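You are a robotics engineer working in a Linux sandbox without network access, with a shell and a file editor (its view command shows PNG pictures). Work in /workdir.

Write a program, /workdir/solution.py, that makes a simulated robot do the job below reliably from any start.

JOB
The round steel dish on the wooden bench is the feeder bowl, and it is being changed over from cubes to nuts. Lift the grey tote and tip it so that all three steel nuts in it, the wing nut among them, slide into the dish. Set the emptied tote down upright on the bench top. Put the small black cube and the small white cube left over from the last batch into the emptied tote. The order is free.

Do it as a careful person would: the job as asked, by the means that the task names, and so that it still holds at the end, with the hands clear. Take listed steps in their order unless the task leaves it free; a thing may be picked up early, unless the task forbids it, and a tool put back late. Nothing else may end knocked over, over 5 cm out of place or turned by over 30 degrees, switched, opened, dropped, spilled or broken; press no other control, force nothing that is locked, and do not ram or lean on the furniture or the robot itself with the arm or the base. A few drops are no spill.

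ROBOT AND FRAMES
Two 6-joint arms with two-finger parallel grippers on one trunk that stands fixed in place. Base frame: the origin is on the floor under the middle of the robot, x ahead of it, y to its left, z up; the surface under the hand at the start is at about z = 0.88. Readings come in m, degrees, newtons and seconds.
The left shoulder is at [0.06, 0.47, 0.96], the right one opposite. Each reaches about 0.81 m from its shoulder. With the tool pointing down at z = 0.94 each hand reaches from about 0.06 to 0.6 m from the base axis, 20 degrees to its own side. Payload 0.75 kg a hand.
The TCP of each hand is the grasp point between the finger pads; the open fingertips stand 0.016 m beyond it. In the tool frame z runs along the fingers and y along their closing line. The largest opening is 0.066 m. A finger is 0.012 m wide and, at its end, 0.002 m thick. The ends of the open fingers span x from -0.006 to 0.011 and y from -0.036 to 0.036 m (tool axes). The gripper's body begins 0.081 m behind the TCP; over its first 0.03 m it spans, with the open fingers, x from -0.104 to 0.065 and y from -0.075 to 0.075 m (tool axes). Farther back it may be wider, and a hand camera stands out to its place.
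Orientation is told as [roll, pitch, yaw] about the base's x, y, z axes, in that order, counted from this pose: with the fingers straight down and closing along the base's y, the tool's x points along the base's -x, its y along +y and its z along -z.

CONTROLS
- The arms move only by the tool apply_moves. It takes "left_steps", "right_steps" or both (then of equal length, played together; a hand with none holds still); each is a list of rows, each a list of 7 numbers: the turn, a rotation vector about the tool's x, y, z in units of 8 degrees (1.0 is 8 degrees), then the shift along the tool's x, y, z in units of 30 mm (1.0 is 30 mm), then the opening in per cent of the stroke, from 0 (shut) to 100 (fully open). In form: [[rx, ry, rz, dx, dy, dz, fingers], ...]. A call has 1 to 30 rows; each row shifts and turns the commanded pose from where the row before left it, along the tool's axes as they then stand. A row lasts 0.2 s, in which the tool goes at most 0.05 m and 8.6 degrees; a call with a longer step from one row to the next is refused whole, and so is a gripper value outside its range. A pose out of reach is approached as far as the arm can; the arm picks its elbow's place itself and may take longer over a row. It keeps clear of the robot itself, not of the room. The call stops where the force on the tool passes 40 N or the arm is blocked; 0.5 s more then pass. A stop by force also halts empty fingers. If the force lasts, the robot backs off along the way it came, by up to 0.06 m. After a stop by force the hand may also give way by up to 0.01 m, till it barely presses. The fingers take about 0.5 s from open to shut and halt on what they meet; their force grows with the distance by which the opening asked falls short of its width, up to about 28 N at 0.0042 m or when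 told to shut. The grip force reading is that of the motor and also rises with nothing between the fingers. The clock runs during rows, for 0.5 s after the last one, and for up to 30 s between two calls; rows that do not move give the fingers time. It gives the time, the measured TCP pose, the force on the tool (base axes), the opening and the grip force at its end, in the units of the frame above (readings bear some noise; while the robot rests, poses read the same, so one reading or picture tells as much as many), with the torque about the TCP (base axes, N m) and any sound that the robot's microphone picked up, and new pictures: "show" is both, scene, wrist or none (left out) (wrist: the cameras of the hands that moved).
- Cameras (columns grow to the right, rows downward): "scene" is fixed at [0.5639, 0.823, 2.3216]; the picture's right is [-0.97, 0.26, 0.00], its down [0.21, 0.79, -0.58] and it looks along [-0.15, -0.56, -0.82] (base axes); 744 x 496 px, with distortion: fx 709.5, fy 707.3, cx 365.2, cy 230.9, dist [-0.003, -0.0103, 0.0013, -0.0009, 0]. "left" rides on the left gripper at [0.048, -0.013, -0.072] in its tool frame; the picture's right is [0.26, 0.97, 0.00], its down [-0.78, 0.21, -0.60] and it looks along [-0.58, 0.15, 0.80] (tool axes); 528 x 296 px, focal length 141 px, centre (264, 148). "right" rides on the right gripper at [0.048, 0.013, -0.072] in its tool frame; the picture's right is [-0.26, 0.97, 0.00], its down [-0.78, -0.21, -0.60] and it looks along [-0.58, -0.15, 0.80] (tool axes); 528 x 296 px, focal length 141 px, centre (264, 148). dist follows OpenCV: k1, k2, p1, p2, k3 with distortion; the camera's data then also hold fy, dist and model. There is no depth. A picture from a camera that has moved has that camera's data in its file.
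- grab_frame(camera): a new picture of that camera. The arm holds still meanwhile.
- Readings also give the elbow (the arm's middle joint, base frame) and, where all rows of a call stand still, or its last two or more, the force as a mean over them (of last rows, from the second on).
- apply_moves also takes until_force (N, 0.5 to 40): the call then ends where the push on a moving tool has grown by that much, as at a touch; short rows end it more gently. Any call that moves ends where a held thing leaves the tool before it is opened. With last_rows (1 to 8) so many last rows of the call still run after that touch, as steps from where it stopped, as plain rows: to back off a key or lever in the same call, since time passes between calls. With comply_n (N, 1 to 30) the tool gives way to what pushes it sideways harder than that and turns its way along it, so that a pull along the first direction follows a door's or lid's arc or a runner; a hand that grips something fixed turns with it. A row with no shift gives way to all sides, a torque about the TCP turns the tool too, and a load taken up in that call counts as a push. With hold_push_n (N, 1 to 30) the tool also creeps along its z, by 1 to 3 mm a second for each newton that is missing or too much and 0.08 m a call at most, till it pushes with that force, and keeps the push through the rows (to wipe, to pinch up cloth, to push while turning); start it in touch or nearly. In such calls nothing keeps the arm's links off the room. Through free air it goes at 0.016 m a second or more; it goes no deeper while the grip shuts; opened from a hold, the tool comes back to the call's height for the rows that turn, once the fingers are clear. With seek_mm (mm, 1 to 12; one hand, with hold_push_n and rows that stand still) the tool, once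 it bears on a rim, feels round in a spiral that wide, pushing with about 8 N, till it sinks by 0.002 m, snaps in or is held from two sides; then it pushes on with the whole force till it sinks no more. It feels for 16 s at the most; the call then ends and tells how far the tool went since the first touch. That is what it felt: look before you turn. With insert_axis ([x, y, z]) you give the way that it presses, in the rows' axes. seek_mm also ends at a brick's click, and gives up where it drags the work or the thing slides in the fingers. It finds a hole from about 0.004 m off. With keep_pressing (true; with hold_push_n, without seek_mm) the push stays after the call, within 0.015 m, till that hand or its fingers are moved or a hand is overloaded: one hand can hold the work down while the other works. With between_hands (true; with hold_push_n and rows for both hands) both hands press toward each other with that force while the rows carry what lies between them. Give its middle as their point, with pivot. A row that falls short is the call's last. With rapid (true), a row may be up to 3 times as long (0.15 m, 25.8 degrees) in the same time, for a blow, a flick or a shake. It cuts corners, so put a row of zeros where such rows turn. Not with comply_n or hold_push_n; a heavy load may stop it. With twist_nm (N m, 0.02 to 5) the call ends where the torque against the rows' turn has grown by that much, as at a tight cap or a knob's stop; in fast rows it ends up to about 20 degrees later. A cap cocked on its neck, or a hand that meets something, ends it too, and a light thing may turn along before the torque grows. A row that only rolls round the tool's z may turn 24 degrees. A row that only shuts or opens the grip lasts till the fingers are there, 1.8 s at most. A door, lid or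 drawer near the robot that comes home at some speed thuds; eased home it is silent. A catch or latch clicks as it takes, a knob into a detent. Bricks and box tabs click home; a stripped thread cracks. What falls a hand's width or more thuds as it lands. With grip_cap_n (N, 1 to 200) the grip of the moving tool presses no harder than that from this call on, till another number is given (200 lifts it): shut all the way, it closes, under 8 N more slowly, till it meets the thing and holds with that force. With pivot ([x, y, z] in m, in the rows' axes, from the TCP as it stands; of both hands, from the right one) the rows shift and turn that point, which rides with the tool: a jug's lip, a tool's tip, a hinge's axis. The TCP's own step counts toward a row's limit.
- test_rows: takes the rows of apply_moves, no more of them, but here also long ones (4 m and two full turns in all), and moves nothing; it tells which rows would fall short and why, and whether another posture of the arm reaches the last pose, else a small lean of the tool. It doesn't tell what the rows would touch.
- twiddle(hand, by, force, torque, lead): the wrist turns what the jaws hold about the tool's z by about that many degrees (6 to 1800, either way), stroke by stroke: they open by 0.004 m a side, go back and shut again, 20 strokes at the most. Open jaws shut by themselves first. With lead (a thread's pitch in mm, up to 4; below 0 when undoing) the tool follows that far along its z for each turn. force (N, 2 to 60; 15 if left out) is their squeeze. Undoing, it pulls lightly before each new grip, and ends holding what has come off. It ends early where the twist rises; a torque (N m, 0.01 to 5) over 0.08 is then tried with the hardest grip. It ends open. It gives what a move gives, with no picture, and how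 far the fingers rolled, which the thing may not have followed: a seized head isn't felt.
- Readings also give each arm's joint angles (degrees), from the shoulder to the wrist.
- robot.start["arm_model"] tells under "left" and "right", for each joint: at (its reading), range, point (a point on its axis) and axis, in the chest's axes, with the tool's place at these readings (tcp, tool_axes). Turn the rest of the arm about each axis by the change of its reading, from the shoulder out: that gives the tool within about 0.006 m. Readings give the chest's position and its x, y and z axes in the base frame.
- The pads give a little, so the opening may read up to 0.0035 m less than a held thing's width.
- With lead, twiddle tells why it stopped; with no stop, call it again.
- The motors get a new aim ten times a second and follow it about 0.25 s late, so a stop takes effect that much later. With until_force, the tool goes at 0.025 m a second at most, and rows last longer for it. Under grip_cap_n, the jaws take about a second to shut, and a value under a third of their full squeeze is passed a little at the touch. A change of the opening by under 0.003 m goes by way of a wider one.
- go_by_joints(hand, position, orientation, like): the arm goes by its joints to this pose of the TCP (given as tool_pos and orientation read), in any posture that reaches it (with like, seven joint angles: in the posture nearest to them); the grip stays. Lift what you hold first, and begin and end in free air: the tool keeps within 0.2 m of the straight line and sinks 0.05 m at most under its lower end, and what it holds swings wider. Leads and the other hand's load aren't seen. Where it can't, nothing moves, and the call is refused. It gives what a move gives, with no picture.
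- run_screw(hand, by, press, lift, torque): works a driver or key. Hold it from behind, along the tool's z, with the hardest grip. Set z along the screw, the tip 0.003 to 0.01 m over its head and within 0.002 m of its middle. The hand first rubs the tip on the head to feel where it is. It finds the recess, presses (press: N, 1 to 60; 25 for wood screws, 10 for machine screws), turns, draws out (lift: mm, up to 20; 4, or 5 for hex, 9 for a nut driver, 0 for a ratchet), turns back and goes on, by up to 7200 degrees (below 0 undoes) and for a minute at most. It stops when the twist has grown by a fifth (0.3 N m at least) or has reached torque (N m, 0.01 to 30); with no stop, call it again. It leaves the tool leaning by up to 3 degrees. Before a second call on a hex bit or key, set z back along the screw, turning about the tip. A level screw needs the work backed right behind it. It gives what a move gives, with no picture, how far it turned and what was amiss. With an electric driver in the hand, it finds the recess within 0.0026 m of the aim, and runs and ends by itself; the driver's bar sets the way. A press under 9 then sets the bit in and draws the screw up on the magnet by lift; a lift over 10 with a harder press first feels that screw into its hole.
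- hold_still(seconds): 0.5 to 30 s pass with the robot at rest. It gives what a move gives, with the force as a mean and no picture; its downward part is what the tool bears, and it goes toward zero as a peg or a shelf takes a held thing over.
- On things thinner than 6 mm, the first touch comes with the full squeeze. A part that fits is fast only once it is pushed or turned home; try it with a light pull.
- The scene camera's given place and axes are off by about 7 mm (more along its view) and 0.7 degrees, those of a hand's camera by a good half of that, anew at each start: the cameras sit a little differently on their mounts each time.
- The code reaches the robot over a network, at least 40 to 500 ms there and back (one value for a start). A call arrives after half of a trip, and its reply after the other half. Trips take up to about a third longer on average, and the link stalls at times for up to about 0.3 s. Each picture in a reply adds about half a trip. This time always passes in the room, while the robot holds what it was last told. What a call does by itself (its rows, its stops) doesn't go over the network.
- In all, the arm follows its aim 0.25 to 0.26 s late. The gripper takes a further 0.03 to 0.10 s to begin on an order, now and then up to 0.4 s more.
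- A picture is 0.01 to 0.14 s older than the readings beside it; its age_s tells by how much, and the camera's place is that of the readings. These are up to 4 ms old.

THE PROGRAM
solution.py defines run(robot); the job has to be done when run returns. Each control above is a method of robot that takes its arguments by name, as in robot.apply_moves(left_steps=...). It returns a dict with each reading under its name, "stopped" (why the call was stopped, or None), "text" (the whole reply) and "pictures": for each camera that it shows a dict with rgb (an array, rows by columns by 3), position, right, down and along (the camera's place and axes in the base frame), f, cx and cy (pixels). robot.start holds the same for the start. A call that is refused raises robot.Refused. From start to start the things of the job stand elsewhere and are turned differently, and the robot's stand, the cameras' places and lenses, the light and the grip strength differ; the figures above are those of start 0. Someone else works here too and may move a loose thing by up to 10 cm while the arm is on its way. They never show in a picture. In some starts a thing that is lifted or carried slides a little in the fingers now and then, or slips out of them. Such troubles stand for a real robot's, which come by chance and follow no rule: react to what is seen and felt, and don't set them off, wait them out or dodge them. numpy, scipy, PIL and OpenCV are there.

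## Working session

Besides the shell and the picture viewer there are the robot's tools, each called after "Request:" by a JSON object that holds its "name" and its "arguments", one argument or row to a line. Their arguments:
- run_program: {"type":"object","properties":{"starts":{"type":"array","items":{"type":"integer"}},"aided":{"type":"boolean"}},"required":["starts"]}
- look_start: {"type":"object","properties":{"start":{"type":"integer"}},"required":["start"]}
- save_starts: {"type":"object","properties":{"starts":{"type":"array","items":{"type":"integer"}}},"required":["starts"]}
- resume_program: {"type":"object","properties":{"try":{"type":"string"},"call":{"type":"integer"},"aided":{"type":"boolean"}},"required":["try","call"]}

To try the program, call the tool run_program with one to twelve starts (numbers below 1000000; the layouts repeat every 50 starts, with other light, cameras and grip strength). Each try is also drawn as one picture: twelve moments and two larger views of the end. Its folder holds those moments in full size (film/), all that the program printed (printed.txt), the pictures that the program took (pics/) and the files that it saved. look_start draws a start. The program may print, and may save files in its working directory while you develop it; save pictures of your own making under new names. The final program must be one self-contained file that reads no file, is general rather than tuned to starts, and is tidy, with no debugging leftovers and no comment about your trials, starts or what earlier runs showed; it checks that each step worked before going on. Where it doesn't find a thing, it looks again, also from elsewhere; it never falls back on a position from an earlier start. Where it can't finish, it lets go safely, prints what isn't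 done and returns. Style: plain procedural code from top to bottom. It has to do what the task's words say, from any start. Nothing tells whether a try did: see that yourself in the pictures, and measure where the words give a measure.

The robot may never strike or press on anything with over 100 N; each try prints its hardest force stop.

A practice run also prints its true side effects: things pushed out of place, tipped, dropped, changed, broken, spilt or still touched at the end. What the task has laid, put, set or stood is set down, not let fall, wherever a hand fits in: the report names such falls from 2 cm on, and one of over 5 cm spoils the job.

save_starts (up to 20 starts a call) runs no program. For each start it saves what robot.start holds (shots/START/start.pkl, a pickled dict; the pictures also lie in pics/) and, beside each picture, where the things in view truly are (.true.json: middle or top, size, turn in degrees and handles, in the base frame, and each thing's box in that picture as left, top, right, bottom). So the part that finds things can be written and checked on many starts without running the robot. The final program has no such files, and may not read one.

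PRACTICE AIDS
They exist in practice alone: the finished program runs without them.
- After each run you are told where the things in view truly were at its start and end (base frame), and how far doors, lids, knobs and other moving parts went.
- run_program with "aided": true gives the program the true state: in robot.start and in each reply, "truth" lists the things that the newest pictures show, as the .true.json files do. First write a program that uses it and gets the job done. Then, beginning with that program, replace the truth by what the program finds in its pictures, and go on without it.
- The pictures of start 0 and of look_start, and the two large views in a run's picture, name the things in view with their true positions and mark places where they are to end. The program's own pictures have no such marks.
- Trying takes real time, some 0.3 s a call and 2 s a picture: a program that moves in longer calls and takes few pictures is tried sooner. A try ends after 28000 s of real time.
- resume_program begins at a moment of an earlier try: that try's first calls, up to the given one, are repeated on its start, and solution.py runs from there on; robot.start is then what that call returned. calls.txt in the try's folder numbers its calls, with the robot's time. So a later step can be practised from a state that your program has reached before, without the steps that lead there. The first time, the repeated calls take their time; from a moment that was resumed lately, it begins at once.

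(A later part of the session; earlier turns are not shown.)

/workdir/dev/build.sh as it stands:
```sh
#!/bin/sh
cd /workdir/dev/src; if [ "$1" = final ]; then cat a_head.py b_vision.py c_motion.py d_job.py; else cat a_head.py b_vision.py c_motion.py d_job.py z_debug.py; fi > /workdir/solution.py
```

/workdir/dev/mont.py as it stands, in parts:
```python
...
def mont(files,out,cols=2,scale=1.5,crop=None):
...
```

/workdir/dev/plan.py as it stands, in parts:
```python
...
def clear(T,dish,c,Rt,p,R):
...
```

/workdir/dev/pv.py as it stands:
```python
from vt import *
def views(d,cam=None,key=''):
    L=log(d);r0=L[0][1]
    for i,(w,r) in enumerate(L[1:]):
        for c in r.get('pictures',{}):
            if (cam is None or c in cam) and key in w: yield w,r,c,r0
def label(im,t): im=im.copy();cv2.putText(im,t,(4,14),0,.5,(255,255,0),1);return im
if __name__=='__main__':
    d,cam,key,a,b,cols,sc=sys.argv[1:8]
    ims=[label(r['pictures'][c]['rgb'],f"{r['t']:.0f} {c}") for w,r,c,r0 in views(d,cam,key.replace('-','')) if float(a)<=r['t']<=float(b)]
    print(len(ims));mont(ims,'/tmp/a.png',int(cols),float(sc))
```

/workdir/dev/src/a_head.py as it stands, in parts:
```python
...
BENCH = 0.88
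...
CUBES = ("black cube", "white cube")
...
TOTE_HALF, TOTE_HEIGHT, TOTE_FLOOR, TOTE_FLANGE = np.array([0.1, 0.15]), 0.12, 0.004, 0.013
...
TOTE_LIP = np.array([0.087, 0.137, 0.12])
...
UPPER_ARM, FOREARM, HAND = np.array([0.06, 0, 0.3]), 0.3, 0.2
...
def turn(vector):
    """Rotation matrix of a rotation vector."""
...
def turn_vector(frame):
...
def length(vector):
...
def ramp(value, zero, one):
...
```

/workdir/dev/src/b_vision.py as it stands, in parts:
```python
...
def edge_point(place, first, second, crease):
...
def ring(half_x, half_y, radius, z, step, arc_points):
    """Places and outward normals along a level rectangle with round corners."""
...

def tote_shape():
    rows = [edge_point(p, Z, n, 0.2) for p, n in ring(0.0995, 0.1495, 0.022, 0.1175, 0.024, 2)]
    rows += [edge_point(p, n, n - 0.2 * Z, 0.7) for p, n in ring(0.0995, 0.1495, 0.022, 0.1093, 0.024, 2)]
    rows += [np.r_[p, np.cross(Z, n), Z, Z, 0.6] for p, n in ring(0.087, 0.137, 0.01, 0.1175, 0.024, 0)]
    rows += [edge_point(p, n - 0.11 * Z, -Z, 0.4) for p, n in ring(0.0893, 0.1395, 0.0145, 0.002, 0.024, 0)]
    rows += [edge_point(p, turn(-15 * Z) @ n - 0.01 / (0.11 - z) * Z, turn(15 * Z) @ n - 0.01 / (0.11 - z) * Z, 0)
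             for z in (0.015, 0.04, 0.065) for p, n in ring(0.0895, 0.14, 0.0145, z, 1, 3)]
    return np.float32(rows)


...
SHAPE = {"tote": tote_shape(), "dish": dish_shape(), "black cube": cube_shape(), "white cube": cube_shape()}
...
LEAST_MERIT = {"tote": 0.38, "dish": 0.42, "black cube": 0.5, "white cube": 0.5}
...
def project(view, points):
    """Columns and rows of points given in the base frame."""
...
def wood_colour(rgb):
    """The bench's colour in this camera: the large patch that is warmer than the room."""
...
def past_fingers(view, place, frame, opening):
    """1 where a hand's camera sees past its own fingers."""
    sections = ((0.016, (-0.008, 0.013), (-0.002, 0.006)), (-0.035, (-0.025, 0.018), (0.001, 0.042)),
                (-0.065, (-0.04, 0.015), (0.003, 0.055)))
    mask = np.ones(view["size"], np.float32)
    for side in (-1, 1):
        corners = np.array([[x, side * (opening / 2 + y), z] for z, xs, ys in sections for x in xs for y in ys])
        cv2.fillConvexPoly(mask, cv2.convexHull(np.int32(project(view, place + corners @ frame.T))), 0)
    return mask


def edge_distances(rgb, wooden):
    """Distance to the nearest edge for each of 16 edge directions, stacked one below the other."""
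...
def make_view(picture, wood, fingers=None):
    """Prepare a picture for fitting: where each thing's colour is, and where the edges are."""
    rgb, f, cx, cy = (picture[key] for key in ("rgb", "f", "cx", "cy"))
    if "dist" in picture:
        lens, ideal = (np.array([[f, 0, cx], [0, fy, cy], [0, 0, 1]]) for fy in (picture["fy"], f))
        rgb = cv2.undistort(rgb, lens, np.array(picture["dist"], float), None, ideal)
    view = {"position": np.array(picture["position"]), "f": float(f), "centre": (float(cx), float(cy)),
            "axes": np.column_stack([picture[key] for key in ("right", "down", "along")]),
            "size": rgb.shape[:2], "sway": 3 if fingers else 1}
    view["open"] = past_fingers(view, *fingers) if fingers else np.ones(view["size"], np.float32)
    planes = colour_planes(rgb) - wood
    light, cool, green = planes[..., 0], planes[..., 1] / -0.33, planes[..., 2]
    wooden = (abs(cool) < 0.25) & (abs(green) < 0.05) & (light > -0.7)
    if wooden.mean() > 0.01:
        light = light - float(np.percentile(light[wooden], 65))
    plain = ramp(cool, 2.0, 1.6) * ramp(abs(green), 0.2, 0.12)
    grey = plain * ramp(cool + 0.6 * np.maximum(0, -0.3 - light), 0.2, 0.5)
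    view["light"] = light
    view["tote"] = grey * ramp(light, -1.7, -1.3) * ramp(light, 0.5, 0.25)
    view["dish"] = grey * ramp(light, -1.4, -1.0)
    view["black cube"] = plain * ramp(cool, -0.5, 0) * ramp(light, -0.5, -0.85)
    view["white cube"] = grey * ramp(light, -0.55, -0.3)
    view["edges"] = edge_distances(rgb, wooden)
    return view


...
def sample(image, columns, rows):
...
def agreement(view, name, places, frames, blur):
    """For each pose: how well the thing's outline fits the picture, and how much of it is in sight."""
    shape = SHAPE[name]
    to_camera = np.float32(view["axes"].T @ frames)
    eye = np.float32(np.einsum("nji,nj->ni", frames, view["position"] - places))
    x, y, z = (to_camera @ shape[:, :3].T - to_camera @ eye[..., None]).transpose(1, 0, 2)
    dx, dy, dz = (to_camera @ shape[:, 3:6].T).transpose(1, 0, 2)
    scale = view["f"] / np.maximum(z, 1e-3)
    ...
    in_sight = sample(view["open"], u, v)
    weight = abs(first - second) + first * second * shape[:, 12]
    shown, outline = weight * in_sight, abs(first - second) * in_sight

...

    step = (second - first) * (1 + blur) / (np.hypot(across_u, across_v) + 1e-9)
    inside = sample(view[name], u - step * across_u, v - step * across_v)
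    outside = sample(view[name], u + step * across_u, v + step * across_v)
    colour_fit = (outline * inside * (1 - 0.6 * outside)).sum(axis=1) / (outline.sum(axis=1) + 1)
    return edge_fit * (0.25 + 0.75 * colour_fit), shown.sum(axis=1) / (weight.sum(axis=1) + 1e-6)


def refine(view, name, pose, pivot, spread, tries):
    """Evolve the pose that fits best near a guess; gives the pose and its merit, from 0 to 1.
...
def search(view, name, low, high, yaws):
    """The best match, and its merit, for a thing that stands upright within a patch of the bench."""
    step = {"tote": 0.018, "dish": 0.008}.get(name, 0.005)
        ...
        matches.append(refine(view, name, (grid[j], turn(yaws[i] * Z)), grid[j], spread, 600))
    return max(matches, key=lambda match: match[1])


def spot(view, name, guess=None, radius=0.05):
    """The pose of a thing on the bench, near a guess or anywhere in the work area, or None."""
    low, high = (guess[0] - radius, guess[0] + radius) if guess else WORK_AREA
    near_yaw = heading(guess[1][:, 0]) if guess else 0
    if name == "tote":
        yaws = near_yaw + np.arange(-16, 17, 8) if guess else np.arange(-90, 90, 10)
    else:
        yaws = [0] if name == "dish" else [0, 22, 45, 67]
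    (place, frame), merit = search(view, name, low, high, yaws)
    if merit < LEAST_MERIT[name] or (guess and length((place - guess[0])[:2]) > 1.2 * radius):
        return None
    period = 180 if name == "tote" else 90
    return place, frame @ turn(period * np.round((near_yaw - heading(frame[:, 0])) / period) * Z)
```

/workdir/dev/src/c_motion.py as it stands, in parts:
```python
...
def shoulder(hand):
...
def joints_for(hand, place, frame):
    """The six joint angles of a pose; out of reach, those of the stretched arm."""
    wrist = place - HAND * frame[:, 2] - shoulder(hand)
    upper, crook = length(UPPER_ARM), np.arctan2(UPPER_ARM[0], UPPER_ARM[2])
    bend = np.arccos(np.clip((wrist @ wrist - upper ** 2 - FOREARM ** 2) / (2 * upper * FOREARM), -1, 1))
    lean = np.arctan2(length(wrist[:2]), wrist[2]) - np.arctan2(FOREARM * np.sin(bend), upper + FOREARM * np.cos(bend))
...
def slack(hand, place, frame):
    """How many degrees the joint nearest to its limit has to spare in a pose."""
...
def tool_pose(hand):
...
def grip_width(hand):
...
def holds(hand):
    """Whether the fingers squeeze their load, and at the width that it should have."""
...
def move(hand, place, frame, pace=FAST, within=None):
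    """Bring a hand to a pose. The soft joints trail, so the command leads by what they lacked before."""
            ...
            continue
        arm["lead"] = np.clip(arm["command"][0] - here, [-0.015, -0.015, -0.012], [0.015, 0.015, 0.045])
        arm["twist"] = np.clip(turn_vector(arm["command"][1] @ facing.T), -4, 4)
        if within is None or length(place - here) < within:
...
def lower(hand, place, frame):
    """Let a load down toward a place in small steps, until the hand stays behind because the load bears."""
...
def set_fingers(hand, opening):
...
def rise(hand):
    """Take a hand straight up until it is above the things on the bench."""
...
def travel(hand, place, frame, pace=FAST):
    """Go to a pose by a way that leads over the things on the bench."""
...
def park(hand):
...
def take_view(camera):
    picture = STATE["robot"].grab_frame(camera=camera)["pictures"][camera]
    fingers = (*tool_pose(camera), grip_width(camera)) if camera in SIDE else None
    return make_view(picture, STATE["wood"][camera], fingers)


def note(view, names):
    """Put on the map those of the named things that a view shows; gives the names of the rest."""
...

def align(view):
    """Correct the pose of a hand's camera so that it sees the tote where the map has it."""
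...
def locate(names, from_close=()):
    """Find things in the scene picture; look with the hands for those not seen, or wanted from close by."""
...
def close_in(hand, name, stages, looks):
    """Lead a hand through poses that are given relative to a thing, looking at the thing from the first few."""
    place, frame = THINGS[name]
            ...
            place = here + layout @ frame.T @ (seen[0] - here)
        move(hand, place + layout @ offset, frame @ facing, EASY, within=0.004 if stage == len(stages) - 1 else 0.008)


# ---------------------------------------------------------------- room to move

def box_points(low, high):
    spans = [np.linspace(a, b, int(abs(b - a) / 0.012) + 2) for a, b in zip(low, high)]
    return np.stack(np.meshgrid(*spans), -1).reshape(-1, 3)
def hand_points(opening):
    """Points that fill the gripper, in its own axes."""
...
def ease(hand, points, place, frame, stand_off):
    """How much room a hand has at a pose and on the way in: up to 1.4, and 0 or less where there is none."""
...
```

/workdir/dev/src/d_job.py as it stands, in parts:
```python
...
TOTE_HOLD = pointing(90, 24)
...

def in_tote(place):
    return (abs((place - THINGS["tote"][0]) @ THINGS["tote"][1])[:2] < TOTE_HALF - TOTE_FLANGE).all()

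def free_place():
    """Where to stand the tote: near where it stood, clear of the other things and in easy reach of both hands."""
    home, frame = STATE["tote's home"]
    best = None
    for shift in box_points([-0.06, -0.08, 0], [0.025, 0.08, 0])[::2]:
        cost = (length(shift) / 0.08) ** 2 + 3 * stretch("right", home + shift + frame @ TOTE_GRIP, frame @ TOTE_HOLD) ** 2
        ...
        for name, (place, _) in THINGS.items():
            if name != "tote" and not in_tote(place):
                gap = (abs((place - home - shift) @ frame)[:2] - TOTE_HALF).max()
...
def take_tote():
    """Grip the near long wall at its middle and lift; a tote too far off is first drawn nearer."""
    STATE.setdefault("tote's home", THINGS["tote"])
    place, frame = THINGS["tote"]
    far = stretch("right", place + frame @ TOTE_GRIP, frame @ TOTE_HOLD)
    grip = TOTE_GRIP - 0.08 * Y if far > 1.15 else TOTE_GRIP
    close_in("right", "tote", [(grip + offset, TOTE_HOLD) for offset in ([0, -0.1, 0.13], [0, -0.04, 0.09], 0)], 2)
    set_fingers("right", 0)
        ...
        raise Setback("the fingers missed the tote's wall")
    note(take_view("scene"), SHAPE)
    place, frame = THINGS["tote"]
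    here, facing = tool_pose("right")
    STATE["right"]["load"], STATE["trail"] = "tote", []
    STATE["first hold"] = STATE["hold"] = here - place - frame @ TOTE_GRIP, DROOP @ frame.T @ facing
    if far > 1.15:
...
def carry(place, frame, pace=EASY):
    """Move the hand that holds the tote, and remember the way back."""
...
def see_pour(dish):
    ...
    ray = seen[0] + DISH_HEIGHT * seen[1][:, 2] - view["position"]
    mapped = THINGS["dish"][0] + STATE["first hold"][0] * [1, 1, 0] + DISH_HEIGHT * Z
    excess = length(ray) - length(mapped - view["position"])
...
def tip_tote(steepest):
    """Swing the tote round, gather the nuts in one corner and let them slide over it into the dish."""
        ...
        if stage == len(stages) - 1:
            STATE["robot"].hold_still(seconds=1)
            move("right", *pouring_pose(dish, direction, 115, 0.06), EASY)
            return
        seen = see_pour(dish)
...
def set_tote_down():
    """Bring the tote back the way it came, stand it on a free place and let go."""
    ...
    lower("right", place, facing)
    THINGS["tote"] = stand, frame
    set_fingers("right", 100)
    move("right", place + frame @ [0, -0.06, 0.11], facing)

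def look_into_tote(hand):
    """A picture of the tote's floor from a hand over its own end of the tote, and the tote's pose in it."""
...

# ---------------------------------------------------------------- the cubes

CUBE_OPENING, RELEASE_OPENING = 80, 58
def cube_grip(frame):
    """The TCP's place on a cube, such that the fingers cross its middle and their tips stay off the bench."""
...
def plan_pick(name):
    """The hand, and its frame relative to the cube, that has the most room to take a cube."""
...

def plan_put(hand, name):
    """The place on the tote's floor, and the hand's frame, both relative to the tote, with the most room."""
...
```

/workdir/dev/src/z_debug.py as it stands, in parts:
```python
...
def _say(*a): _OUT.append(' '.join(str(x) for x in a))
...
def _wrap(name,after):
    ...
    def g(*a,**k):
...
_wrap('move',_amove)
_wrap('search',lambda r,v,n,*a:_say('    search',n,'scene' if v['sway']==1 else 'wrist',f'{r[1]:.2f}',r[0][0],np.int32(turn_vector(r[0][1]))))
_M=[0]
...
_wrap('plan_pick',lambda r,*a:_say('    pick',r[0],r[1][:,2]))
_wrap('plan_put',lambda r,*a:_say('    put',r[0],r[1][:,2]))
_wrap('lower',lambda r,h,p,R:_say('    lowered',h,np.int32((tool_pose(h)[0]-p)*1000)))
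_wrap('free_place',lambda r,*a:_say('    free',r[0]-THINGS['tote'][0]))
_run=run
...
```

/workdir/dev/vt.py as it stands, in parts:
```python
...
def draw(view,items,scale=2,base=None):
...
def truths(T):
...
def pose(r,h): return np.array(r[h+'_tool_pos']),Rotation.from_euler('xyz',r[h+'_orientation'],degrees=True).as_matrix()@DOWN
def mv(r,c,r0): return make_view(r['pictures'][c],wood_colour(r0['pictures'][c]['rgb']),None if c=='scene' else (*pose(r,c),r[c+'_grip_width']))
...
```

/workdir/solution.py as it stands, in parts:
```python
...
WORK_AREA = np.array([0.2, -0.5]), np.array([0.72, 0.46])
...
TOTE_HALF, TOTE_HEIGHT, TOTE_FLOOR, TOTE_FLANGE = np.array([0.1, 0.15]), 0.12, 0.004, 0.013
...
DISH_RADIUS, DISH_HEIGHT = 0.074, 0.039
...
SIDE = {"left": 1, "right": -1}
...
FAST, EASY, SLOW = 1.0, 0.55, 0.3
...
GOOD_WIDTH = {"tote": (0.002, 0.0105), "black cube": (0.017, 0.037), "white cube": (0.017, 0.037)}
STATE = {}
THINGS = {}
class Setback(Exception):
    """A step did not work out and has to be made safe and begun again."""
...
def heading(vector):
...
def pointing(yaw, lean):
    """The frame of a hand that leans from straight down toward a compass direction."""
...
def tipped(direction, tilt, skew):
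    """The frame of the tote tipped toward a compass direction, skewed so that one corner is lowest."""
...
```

View /tmp/a.png

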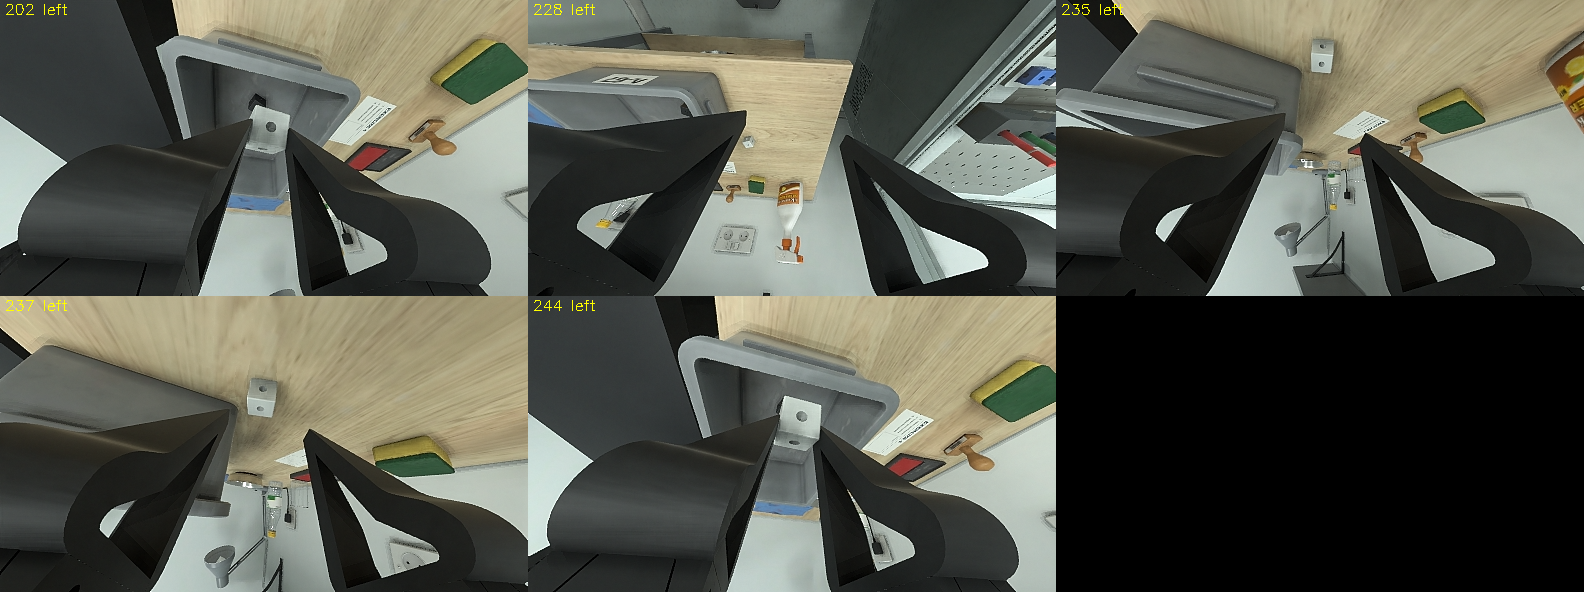

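```bash
cd /workdir/dev; python3 - <<'E'
p='src/b_vision.py';s=open(p).read()
s=s.replace('''             for z in (0.015, 0.04, 0.065) for p, n in ring(0.0895, 0.14, 0.0145, z, 1, 3)]
''','''             for z in (0.015, 0.04, 0.065) for p, n in ring(0.0895, 0.14, 0.0145, z, 1, 3)]
    rows += [edge_point(p, -n, Z, 0.5) for p, n in ring(*FL[:2], 0.01, FL[2], 0.024, 0)]
''').replace('def tote_shape():','def tote_shape(FL=(0.085,0.135,0.004)):')
s=s.replace('''    shown, outline = weight''','''    if name == "tote":
        inner = (abs(shape[:, :2]) < TOTE_LIP[:2]).all(axis=1)
        share = (TOTE_HEIGHT / np.maximum(eye[:, 2], TOTE_HEIGHT))[:, None, None]
        at_rim = (1 - share) * shape[inner, :2] + share * eye[:, None, :2]
        weight[:, inner] *= (abs(at_rim) < TOTE_LIP[:2]).all(axis=2)
    shown, outline = weight''')
s=s.replace('''    inside = sample(view[name], u - step * across_u, v - step * across_v)
    outside = sample(view[name], u + step * across_u, v + step * across_v)
''','''    within, beyond = (u - step * across_u, v - step * across_v), (u + step * across_u, v + step * across_v)
    inside, outside = sample(view[name], *within), sample(view[name], *beyond)
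    if name in CUBES:
        lighter = sample(view["light"], *within) - sample(view["light"], *beyond)
        outside *= ramp(lighter if name == "white cube" else -lighter, 0.35, 0.05)
''')
s=s.replace('''    view["black cube"] = plain * ramp(cool, -0.5, 0) * ramp(light, -0.5, -0.85)
''','''    sheen = 0.7 * grey * ramp(light, -0.1, -0.35)
    view["black cube"] = np.maximum(plain * ramp(cool, -0.5, 0) * ramp(light, -0.5, -0.85), sheen * bool(fingers))
''')
s=s.replace('''    return mask


def edge_d''','''    if 0.017 < opening < 0.034:
        corners = np.array(list(itertools.product((-0.015, 0.019), (-0.014, 0.014), (-0.008, 0.024))))
        cv2.fillConvexPoly(mask, cv2.convexHull(np.int32(project(view, place + corners @ frame.T))), 0)
    return mask


def edge_d''').replace("sees past its own fingers.","sees past its own fingers and a cube between them.")
open(p,'w').write(s)
p='src/c_motion.py';s=open(p).read()
s=s.replace("(2 * upper * FOREARM), -1, 1))","(2 * upper * FOREARM), -1, 0.956))").replace("out of reach, those of the stretched arm.","out of reach, those of the arm stretched toward it.")
s=s.replace('''        arm["lead"] = np.clip(arm["command"][0] - here, [-0.015, -0.015, -0.012], [0.015, 0.015, 0.045])
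''','''        lag = arm["command"][0] - here
        if lag[2] < -0.018 or length(lag[:2]) > 0.03:
            arm["command"] = here, facing
            break
        arm["lead"] = np.clip(lag, [-0.015, -0.015, -0.012], [0.015, 0.015, 0.045])
''')
open(p,'w').write(s)
E
cat > t12.py <<'E'
from pv import *
# floor ring calibration on inside views
ims=[];V=[]
for d in sorted(glob.glob('../runs/010*'))+sorted(glob.glob('../runs/009_start1')):
    d=d.split('/')[-1]
    for w,r,c,r0 in views(d,'left,right','look_into_tote'):
        v=mv(r,c,r0);t=truths(r['truth'])['tote'];g=(np.r_[t['centre'][:2],BENCH],turn((t['yaw']+90)*Z))
        (p,F),m=search(v,'tote',g[0]-.06,g[0]+.06,np.arange(-16,17,8));V.append((v,p,F))
        print(d,c,f'{m:.2f}',np.int32((p-g[0])*1000),np.round(turn_vector(F@g[1].T),1))
        ims.append(draw(v,[('tote',{'place':p,'frame':F})],1.2))
mont(ims[:12],'/tmp/a.png',3,1)
for a in(.081,.083,.085,.0865):
  for z in (.004,.008):
    SHAPE['tote']=tote_shape((a,a+.05,z))
    print(a,z,np.mean([refine(v,'tote',(p,F),p,[.004]*3+[1,1,1,0],300)[1] for v,p,F in V]))
E
python3 t12.py
```

```text
010_start0 right 0.68 [-4  4  9] [1.7 0.4 1.3]
010_start0 left 0.83 [ -8 -19  14] [-5.   0.4 -0.5]
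010_start1 right 0.63 [2 7 7] [ 1.3  0.7 -4.1]
010_start1 right 0.64 [2 8 7] [ 1.5  0.4 -3. ]
010_start1 left 0.62 [-2 -8 -2] [-0.6 -3.8 -1.6]
010_start13 right 0.68 [ -1 -13  -3] [-2.6 -0.2 -0.5]
010_start13 right 0.62 [ -1 -13  -3] [-2.6  0.5 -1. ]
010_start13 left 0.61 [ 1 -7  0] [-0.6 -1.1 -1.8]
010_start22 right 0.68 [ 0 -2  5] [ 0.1  1.3 -1.8]
010_start22 right 0.68 [ 0 -3  5] [ 0.2  1.4 -2.3]
010_start22 left 0.68 [-4 27 -4] [3.8 3.1 0.8]
010_start47 right 0.59 [-4  2  9] [2.1 0.5 0.3]
010_start47 left 0.66 [-8 -6  0] [-1.   2.   0.2]
010_start7 right 0.63 [-6  0  9] [ 2.1  3.1 -2.6]
010_start7 right 0.63 [-6  1  8] [ 1.9  3.2 -2.7]
010_start7 left 0.62 [ 6  4 -5] [ 2.2 -1.8 -4. ]
009_start1 right 0.65 [2 8 8] [ 1.8  0.  -3.4]
009_start1 right 0.59 [4 6 6] [ 0.2  0.2 -4.8]
0.081 0.004 0.6269936
0.081 0.008 0.6398499
0.083 0.004 0.6474233
0.083 0.008 0.6308423
0.085 0.004 0.6523857
0.085 0.008 0.6375501
0.0865 0.004 0.6416855
0.0865 0.008 0.643987
```

View /tmp/a.png

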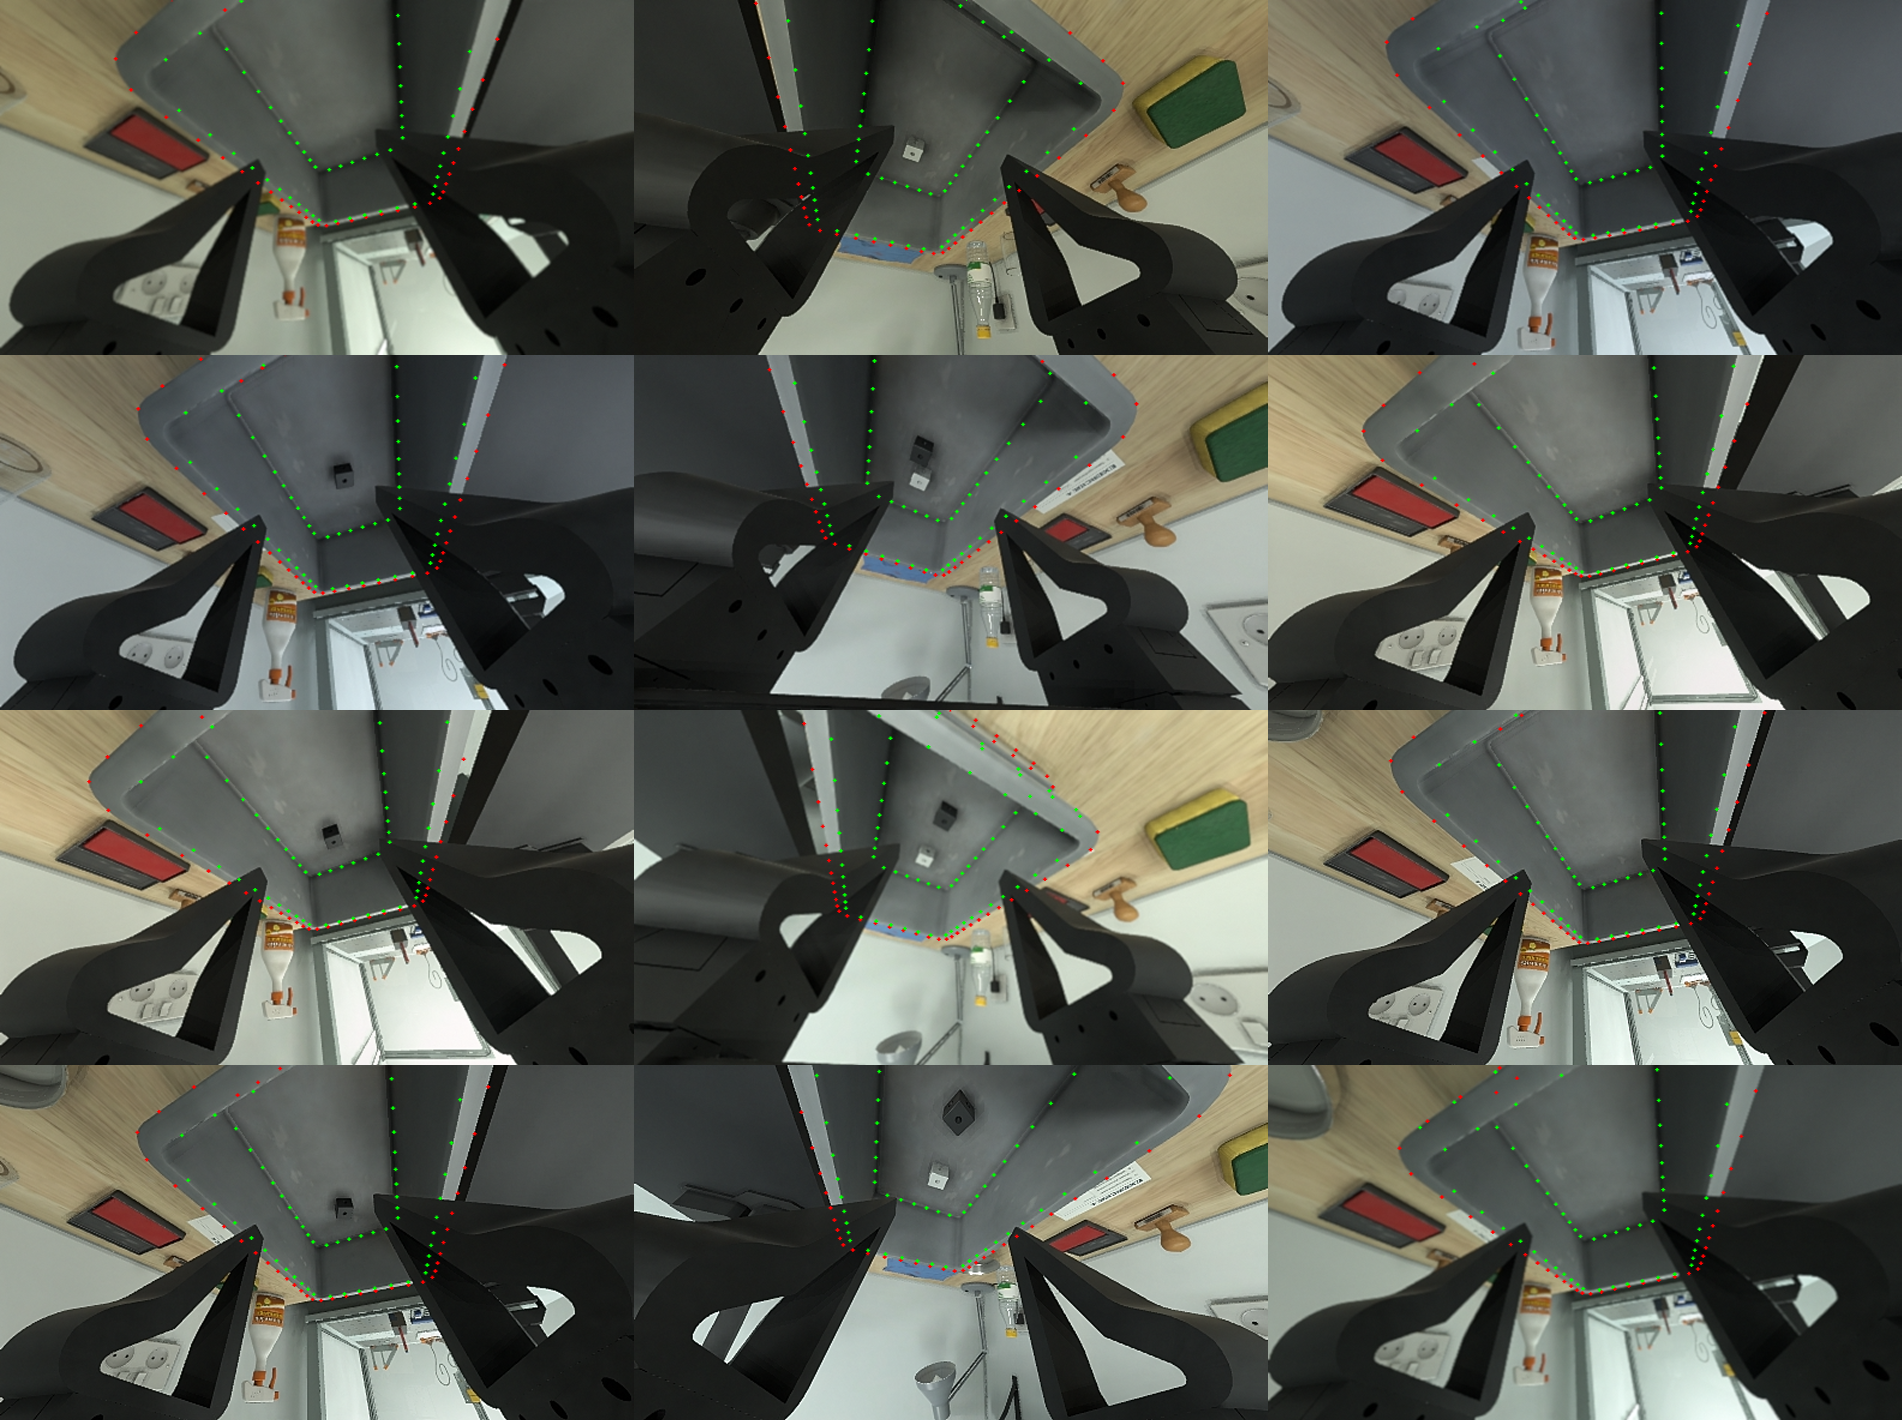

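```bash
cd /workdir/dev; sed -i 's/def tote_shape(FL=(0.085,0.135,0.004)):/def tote_shape():/; s/ring(\*FL\[:2\], 0.01, FL\[2\], 0.024, 0)/ring(0.085, 0.135, 0.01, TOTE_FLOOR, 0.024, 0)/' src/b_vision.py
cat > t13.py <<'E'
from pv import *
for d in ['009_start0','009_start1']+[x.split('/')[-1] for x in sorted(glob.glob('../runs/010*'))]:
    n=0
    for w,r,c,r0 in views(d,'left,right','stow_cube'):
        if not(r[c+'_grip_width']<.035 or 'look_into' in w): continue
        n+=1
        if d=='009_start0' and n%3: continue
        v=mv(r,c,r0);t=truths(r['truth'])['tote'];g=(np.r_[t['centre'][:2],BENCH],turn((t['yaw']+90)*Z))
        (p,F),m=search(v,'tote',g[0]-.06,g[0]+.06,np.arange(-16,17,8));here=pose(r,c)[0]
        print(d,c,w[-8:],np.int32((here-g[0])*1000),int(r[c+'_orientation'][1]),f'{m:.2f}',np.int32((p-g[0])*1000),np.round(turn_vector(F@g[1].T),1),'corr',np.int32((here+g[1]@F.T@(p-here)-g[0])*1000))
E
python3 t13.py
cat > t14.py <<'E'
from pv import *
rng=np.random.default_rng(0)
res={}
for d in [x.split('/')[-1] for x in sorted(glob.glob('../runs/'+sys.argv[1]+'*'))]:
    for w,r,c,r0 in views(d,'left,right','stow_cube'):
        if r[c+'_grip_width']<.035: continue
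        v=mv(r,c,r0);C=[np.array(t['centre'])-.0125*Z for t in r['truth'] if t['name']=='cube' and t['centre'][1]<.55]
        here=pose(r,c)[0]
        for g in C:
            if length(g-here)>.3 or(g[2]>.882)!=('look_into' in w): continue
            ms=[search(v,n,g-.03,g+.03,[0,22,45,67]) for n in CUBES];k=int(ms[1][1]>ms[0][1])
            res.setdefault((w[-8:],CUBES[k]),[]).append((ms[k][1],ms[1-k][1]))
        for i in range(2):
            g=np.r_[here[:2]+rng.uniform(-.15,.15,2),BENCH]
            if all(abs(g-q)[:2].max()>.11 for q in C):
                for n in CUBES: res.setdefault(('false',n),[]).append((search(v,n,g-.06,g+.06,[0,22,45,67])[1],0))
for k,a in res.items():
    a=np.array(a);print(k,len(a),'best',np.int32(np.sort(a[:,0])*100)[-40:],'other max',a[:,1].max())
E
python3 t14.py 010
```

```text
009_start0 right close_in [  1 -44 198] -29 0.70 [-1 25  8] [0.8 0.5 0.8] corr [ 1 23  7]
009_start0 right close_in [ -1   0 138] -31 0.35 [ 7 25  4] [ 1.  -0.3 -1.1] corr [ 6 23  3]
009_start0 right close_in [  1 -44 197] -29 0.70 [-1 26  9] [1.  0.7 0.9] corr [ 1 23  8]
009_start0 left close_in [-11  33 139] -27 0.33 [  7 -46  11] [-3.2  1.3  3.5] corr [  5 -40   7]
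009_start0 left close_in [  2  83 201] -24 0.69 [ -2 -18  16] [-4.  -3.   0.4] corr [-12  -4  10]
009_start0 left close_in [  1  34 151] -29 0.44 [  6 -38  12] [-4.   3.1  2.2] corr [ 11 -29   7]
009_start1 right close_in [  5 -70 189] -34 0.59 [0 0 7] [ 1.   1.3 -3.7] corr [ 0 -2  6]
009_start1 right close_in [48  0 96] -35 0.67 [-44  45  23] [ -0.6   1.4 -14.2] corr [-51  22  21]
009_start1 right close_in [  7 -88 212] -20 0.66 [7 5 7] [ 0.6 -3.  -4.2] corr [-10   3   7]
009_start1 right close_in [ -4 -44 144] -20 0.42 [ 6 28  4] [ 0.8  2.7 -2.3] corr [ 9 26  3]
009_start1 right nto_tote [  4 -75 174] -14 0.59 [4 6 6] [ 0.2  0.2 -4.8] corr [-1  5  6]
009_start1 left close_in [  5  36 188] -34 0.59 [ -2 -29   0] [-0.7  0.7 -1.6] corr [  1 -27   0]
009_start1 left close_in [ -1 -32 126] -35 0.26 [-1 -9  0] [-0.6 -2.1 -2.8] corr [-7 -8  0]
009_start1 left close_in [  3  35 189] -34 0.59 [ -2 -33   0] [-0.7  0.5 -1.9] corr [  1 -31   0]
009_start1 left close_in [  0 -22 129] -35 0.27 [ -2 -87   0] [-0.3 -0.6 -3.2] corr [  0 -87  -1]
010_start0 left close_in [  2 177 202] -7 0.56 [ -3 -67  17] [ 0.1 -1.1  4.3] corr [-25 -67  18]
010_start0 left nto_tote [  5  73 172] -13 0.83 [ -8 -19  14] [-5.   0.4 -0.5] corr [-6 -5  6]
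010_start1 right close_in [   0 -175  205] -8 0.40 [-22  34   6] [ -1.3  -1.8 -17.7] corr [-91  21  12]
010_start1 right nto_tote [  7 -74 181] -14 0.64 [2 8 7] [ 1.5  0.4 -3. ] corr [0 3 5]
010_start1 left close_in [ 10 148 201] -7 0.48 [-10  -6  -2] [-1.   0.3 -1.8] corr [-4 -3 -4]
010_start1 left nto_tote [ 13  68 180] -20 0.62 [-2 -8 -2] [-0.6 -3.8 -1.6] corr [-12  -6  -1]
010_start13 right close_in [  -4 -151  206] -8 0.51 [  2 -16  -3] [-2.5  1.1 -1.5] corr [ 2 -7  2]
010_start13 right nto_tote [ -6 -82 173] -19 0.62 [ -1 -13  -3] [-2.6  0.5 -1. ] corr [-1 -5  0]
010_start13 left close_in [ -1 167 218] -8 0.49 [-2 -9  3] [-0.6 -1.4 -4. ] corr [ 5 -6  1]
010_start13 left nto_tote [ -3 103 175] -19 0.61 [ 1 -7  0] [-0.6 -1.1 -1.8] corr [ 1 -5  0]
010_start22 right close_in [  -4 -184  205] -7 0.44 [-30  34   6] [ -4.9   0.5 -17.2] corr [-95  33  24]
010_start22 right nto_tote [  0 -84 181] -14 0.68 [ 0 -3  5] [ 0.2  1.4 -2.3] corr [ 0 -3  5]
010_start22 left close_in [  3 138 202] -7 0.52 [  8  20 -11] [2.2 1.4 1.6] corr [10 12 -6]
010_start22 left close_in [  1 138 181] -6 0.50 [  9  21 -10] [2.3 1.9 1.5] corr [12 13 -5]
010_start22 left nto_tote [ -1  72 179] -20 0.68 [-4 27 -4] [3.8 3.1 0.8] corr [ 4 15 -1]
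010_start47 left close_in [  3 168 196] -8 0.50 [-6 -7 -1] [-1.   0.3  1.1] corr [-9 -3 -4]
010_start47 left nto_tote [ -2  70 175] -13 0.66 [-8 -6  0] [-1.   2.   0.2] corr [-2 -3 -1]
010_start7 right close_in [   7 -161  204] -8 0.47 [5 7 5] [ 3.2  1.9 -2.9] corr [ 4 -3 -3]
010_start7 right nto_tote [  9 -55 182] -14 0.63 [-6  1  8] [ 1.9  3.2 -2.7] corr [ 0 -4  6]
010_start7 left close_in [ 13 160 193] -7 0.46 [-3  1 -8] [ 1.7 -1.8 -4.4] corr [ 2 -4 -3]
010_start7 left nto_tote [  6  61 178] -14 0.62 [ 6  4 -5] [ 2.2 -1.8 -4. ] corr [ 4 -2 -2]
('close_in', 'black cube') 20 best [54 55 55 56 58 63 66 66 68 68 69 70 71 75 76 76 85 87 88 89] other max 0.31375968
('false', 'black cube') 61 best [ 9  9 10 10 10 11 12 13 13 13 14 14 14 15 15 16 17 18 19 19 19 23 23 25 26 28 30 31 32 33 34 35 35 36 39 40 43 53 56 58] other max 0.0
('false', 'white cube') 61 best [ 5  5  6  6  9 10 10 10 10 10 10 11 11 11 12 12 13 14 14 14 15 16 16 17 18 18 21 21 23 23 23 23 30 33 33 37 39 40 57 59] other max 0.0
('e/locate', 'black cube') 7 best [71 72 75 76 78 79 80] other max 0.21006025
('close_in', 'white cube') 14 best [60 60 61 62 63 64 68 69 69 74 77 84 85 89] other max 0.41848153
('nto_tote', 'white cube') 5 best [53 60 64 67 75] other max 0.32866052
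('nto_tote', 'black cube') 9 best [66 68 72 72 84 84 87 87 87] other max 0.5956352
```

```bash
cd /workdir/dev; python3 - <<'E'
p='src/b_vision.py';s=open(p).read()
old=s[s.index('def spot('):]
new='''def spot(view, name, guess=None, radius=0.05):
    """The pose of a thing on the bench, near a guess or anywhere in the work area, or None."""
    low, high = (guess[0] - radius, guess[0] + radius) if guess else WORK_AREA
    near_yaw = heading(guess[1][:, 0]) if guess else 0
    if name == "tote":
        yaws = near_yaw + np.array([-6, 0, 6]) if guess else np.arange(-90, 90, 10)
    else:
        yaws = [0] if name == "dish" else [0, 22, 45, 67]
    period = 180 if name == "tote" else 90
    for (place, frame), merit in search(view, name, low, high, yaws):
        frame = frame @ turn(period * np.round((near_yaw - heading(frame[:, 0])) / period) * Z)
        if guess:
            aligned = name != "tote" or length(turn_vector(frame @ guess[1].T)) < 13
            merit = 1.1 * merit * aligned * (length((place - guess[0])[:2]) < 1.2 * radius)
        if merit > LEAST_MERIT[name]:
            return place, frame
    return None


def glints(view, points):
    """How strongly the picture sparkles at each point: high on a nut, low on a plain face or a straight edge."""
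    sparkle = np.sqrt(np.maximum(cv2.cornerMinEigenVal(view["light"], 5), 0))
    columns, rows = np.float32(project(view, points)).T
    return sample(sparkle * cv2.erode(view["open"], np.ones((9, 9))), columns[None], rows[None])[0]
'''
s=s.replace(old,new)
s=s.replace('''    return max(matches, key=lambda match: match[1])
''','''    return sorted(matches, key=lambda match: -match[1])
''').replace("The best match, and its merit, for a thing","The best few matches, with their merits, for a thing")
open(p,'w').write(s)

p='src/c_motion.py';s=open(p).read()
s=s.replace('''    fingers = (*tool_pose(camera), grip_width(camera)) if camera in SIDE else None
    return make_view(picture, STATE["wood"][camera], fingers)
''','''    if camera in SIDE:
        return make_view(picture, STATE["wood"][camera], (*tool_pose(camera), grip_width(camera)))
    return make_view(dict(picture, position=picture["position"] + STATE["scene shift"]), STATE["wood"][camera])
''')
s=s.replace('''within=0.004 if stage == len(stages) - 1 else 0.008)
''','''within=0.004 if stage == len(stages) - 1 else 0.008)
    return place
''').replace('''looking at the thing from the first few."""''','''looking from the first few; gives its place."""''')
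s=s.replace('''def align(view):''','''def calibrate(tote):
    """Bring the map up to date, and shift it and the scene camera so that the tote is where a hand has found it."""
    if "tote" not in note(take_view("scene"), SHAPE):
        shift = (tote - THINGS["tote"][0]) * [1, 1, 0]
        STATE["scene shift"] += shift
        THINGS.update({name: (place + shift, frame) for name, (place, frame) in THINGS.items()})
    THINGS["tote"] = np.r_[tote[:2], BENCH], THINGS["tote"][1]


def align(view):''')
open(p,'w').write(s)

p='src/d_job.py';s=open(p).read()
s=s.replace('''    STATE.setdefault("tote's home", THINGS["tote"])
    place, frame = THINGS["tote"]
''','''    place, frame = THINGS["tote"]
    THINGS.setdefault("home", (place, frame))
''').replace('''STATE["tote's home"]''','THINGS["home"]')
s=s.replace('''if name != "tote" and not in_tote(place):''','''if name == "dish" or (name in CUBES and name not in STATE["stowed"]):''')
s=s.replace('''    close_in("right", "tote", [(grip + offset, TOTE_HOLD) for offset in ([0, -0.1, 0.13], [0, -0.04, 0.09], 0)], 2)''','''    stages = [(grip + offset, TOTE_HOLD) for offset in ([0, -0.1, 0.13], [0, -0.04, 0.09], [0, 0, 0])]
    place = close_in("right", "tote", stages, 2)''')
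s=s.replace('''    note(take_view("scene"), SHAPE)
''','''    calibrate(place)
''')
s=s.replace('''    STATE["right"]["load"], STATE["trail"] = "tote", []
''','''    STATE["right"]["load"], STATE["trail"], STATE["stood"] = "tote", [], False
''')
s=s.replace('''    THINGS["tote"] = stand, frame
''','''    THINGS["tote"], STATE["stood"] = (stand, frame), True
''')
s=s.replace('''THINGS["dish"][0] + STATE["first hold"][0] * [1, 1, 0] + DISH_HEIGHT * Z''','''THINGS["dish"][0] + DISH_HEIGHT * Z''')
s=s.replace('''            STATE["robot"].hold_still(seconds=1)
''','''            STATE["robot"].hold_still(seconds=1)
            STATE["pours"] += 1
''')
old=s[s.index('def in_tote('):s.index('def free_place')]
s=s.replace(old,'')
old=s[s.index('def look_into_tote('):s.index('# ---------------------------------------------------------------- the cubes')]
new='''def outlook(hand):
    """The pose, relative to the tote, from which a hand sees the tote's floor."""
    place, frame = THINGS["tote"]
    poses = [(np.array([0, SIDE[hand] * back, 0.18]), pointing(-82 * SIDE[hand], lean))
             for back, lean in ((0.06, 14), (0.08, 20), (0.11, 28))]
    return max(poses, key=lambda pose: min(slack(hand, place + frame @ pose[0], frame @ pose[1]), 12))


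def look_into_tote(hand):
    """A hand camera's view of the tote's floor, and the tote's pose in it."""
    place, frame = THINGS["tote"]
    offset, facing = outlook(hand)
    travel(hand, place + frame @ offset, frame @ facing)
    view = take_view(hand)
    seen = spot(view, "tote", THINGS["tote"])
    if not seen:
        raise Setback("the tote is not standing where it should")
    return view, seen


def nuts_in_tote():
    view, (place, frame) = look_into_tote("right")
    floor = box_points([-0.08, -0.13, 0.009], [0.08, 0.13, 0.009], 0.003)
    return glints(view, place + floor @ frame.T).max() > 0.05


def empty_tote(attempt):
    locate(("tote", "dish"))
    full = not STATE["pours"] or nuts_in_tote()
    if full or not STATE["stood"]:
        take_tote()
        if full:
            tip_tote(138 if STATE["pours"] else 133)
        set_tote_down()
        if nuts_in_tote():
            raise Setback("there are still nuts in the tote")
    dish = THINGS["dish"][0]
    facing = pointing(heading(dish - shoulder("right")), 20)
    travel("right", dish + [0, 0, 0.01] - facing @ [0.0, 0, 0.12], facing)
    take_view("right")


'''
s=s.replace(old,new)
old=s[s.index('def plan_put('):]
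new='''def plan_put(hand):
    """The hand's pose, relative to the tote, that has the most room to put a cube on its floor, or None."""
    tote, frame = THINGS["tote"]
    points = hand_points(RELEASE_OPENING)
    options = []
    for y, lean in itertools.product(np.linspace(-0.06, 0.06, 13), (20, 25, 30, 35)):
        facing = pointing(-90 * SIDE[hand], lean)
        place = [0, y, TOTE_FLOOR] + cube_grip(facing)
        if all(np.hypot(other[0], other[1] - y) > 0.05 for other in STATE["stowed"].values()):
            options.append((ease(hand, points, tote + frame @ place, frame @ facing, 0.15), (place, facing)))
    score, pose = max(options, key=lambda option: option[0])
    return pose if score > 0 else None


def cube_in_tote(hand, name):
    """Look whether a cube lies in the tote, and note where."""
    view, (tote, frame) = look_into_tote(hand)
    seen = spot(view, name, (tote, frame), 0.14)
    if seen and (abs((seen[0] - tote) @ frame)[:2] < TOTE_LIP[:2]).all():
        STATE["stowed"][name] = (seen[0] - tote) @ frame
    return name in STATE["stowed"]


def stow_cube(attempt, name):
    locate(("tote", "dish"))
    if name in STATE["carried"] and any(cube_in_tote(hand, name) or park(hand) for hand in SIDE):
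        return
    locate([name], from_close=[name] * (attempt % 2))
    hand, frame = plan_pick(name)
    if not plan_put(hand):
        take_tote()
        set_tote_down()
        raise Setback("the tote had to be brought within reach")

    STATE[hand]["opening"] = CUBE_OPENING
    close_in(hand, name, [(cube_grip(frame) - back * frame[:, 2], frame) for back in (0.13, 0.045, 0)], 2)
    set_fingers(hand, 0)
    STATE[hand]["load"] = name
    if not holds(hand):
        raise Setback(f"the fingers missed the {name}")
    STATE["carried"][name] = here, facing = tool_pose(hand)
    STATE[hand]["firm"] = True
    move(hand, here + 0.05 * Z, facing, SLOW)

    place, frame = plan_put(hand)
    close_in(hand, "tote", [outlook(hand), (place - 0.15 * frame[:, 2], frame), (place + 0.014 * Z, frame)], 1)
    here, facing = tool_pose(hand)
    lower(hand, here - 0.014 * Z, facing)
    set_fingers(hand, RELEASE_OPENING)
    move(hand, here - 0.14 * facing[:, 2] + 0.02 * Z, facing, EASY)
    STATE[hand]["opening"] = 100
    if not cube_in_tote(hand, name):
        raise Setback(f"the {name} is not to be seen in the tote")


# ---------------------------------------------------------------- the job

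def let_go():
    """Set down whatever the hands hold, open them and take them clear of the bench."""
    for hand in SIDE:
        load = STATE[hand]["load"]
        if load == "tote" and grip_width(hand) > GOOD_WIDTH[load][0]:
            set_tote_down()
        elif load in STATE["carried"] and holds(hand):
            place, facing = STATE["carried"][load]
            travel(hand, place + 0.01 * Z, facing, EASY)
            lower(hand, place, facing)
        if STATE[hand]["opening"] == 0:
            set_fingers(hand, RELEASE_OPENING)
        rise(hand)
        STATE[hand]["opening"] = 100
        park(hand)


def persist(step, *names):
    """Try a step until it has worked, making things safe after each setback; tells whether it did."""
    for attempt in range(6):
        try:
            let_go()
            step(attempt, *names)
            return True
        except Setback as setback:
            print(f"Setback: {setback}.")
    return False


def begin(robot):
    THINGS.clear()
    STATE.clear()
    STATE.update(robot=robot, reply=robot.start, pours=0, stood=True, carried={}, stowed={})
    STATE["scene shift"] = np.zeros(3)
    STATE["wood"] = {camera: wood_colour(picture["rgb"]) for camera, picture in robot.start["pictures"].items()}
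    for hand in SIDE:
        STATE[hand] = {"command": tool_pose(hand), "opening": 100, "lead": np.zeros(3), "twist": np.zeros(3),
                       "load": None, "firm": False}


def run(robot):
    begin(robot)
    if persist(empty_tote):
        for name in CUBES:
            persist(stow_cube, name)
    let_go()
'''
s=s.replace(old,new)
open(p,'w').write(s)
p='src/c_motion.py';s=open(p).read()
s=s.replace('''def box_points(low, high):
    spans = [np.linspace(a, b, int(abs(b - a) / 0.012) + 2) for a, b in zip(low, high)]''','''def box_points(low, high, step=0.012):
    spans = [np.linspace(a, b, int(np.ceil(abs(b - a) / step)) + 1) for a, b in zip(low, high)]''')
open(p,'w').write(s)
p='src/d_job.py';s=open(p).read()
s=s.replace("[0.025, 0.08, 0])[::2]","[0.025, 0.08, 0])");open(p,'w').write(s)
p='src/z_debug.py';s=open(p).read()
s=s.replace("f'{r[1]:.2f}',r[0][0],np.int32(turn_vector(r[0][1]))","np.round([m[1] for m in r],2),r[0][0][0],np.int32(turn_vector(r[0][0][1]))")
s=s.replace("_say('    put',r[0],r[1][:,2])","_say('    put',r and (r[0],r[1][:,2]))")
s=s.replace("_wrap('free_place'","_wrap('glints',lambda r,*a:_say('    glints',r.max()))\n_wrap('see_pour',lambda r,*a:_say('    dish',r))\n_wrap('calibrate',lambda r,*a:_say('    shift',STATE['scene shift']))\n_wrap('free_place'")
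open(p,'w').write(s)
E
./build.sh; cat >> ../solution.py <<'E'

def _run(robot):
    begin(robot); let_go(); locate(("tote","dish")); nuts_in_tote(); take_tote()
    for place, attitude, pace in (((0.35, -0.12, 1.14), (-40, 0, 0), EASY), ((0.41, -0.15, 1.17), (-90, 22, 10), EASY),
                                  ((0.44, -0.16, 1.22), (-98, 58, 22), SLOW), ((0.45, -0.16, 1.23), (-98, 70, 42), SLOW)):
        carry(place, tipped(*attitude) @ STATE["hold"][1], pace)
    set_tote_down(); nuts_in_tote()
    dish = THINGS["dish"][0]
    facing = pointing(heading(dish - shoulder("right")), 20)
    travel("right", dish + [0, 0, 0.01] - facing @ [0.0, 0, 0.12], facing)
    take_view("right"); let_go(); take_view("scene")
E
```

```text
(no output)
```

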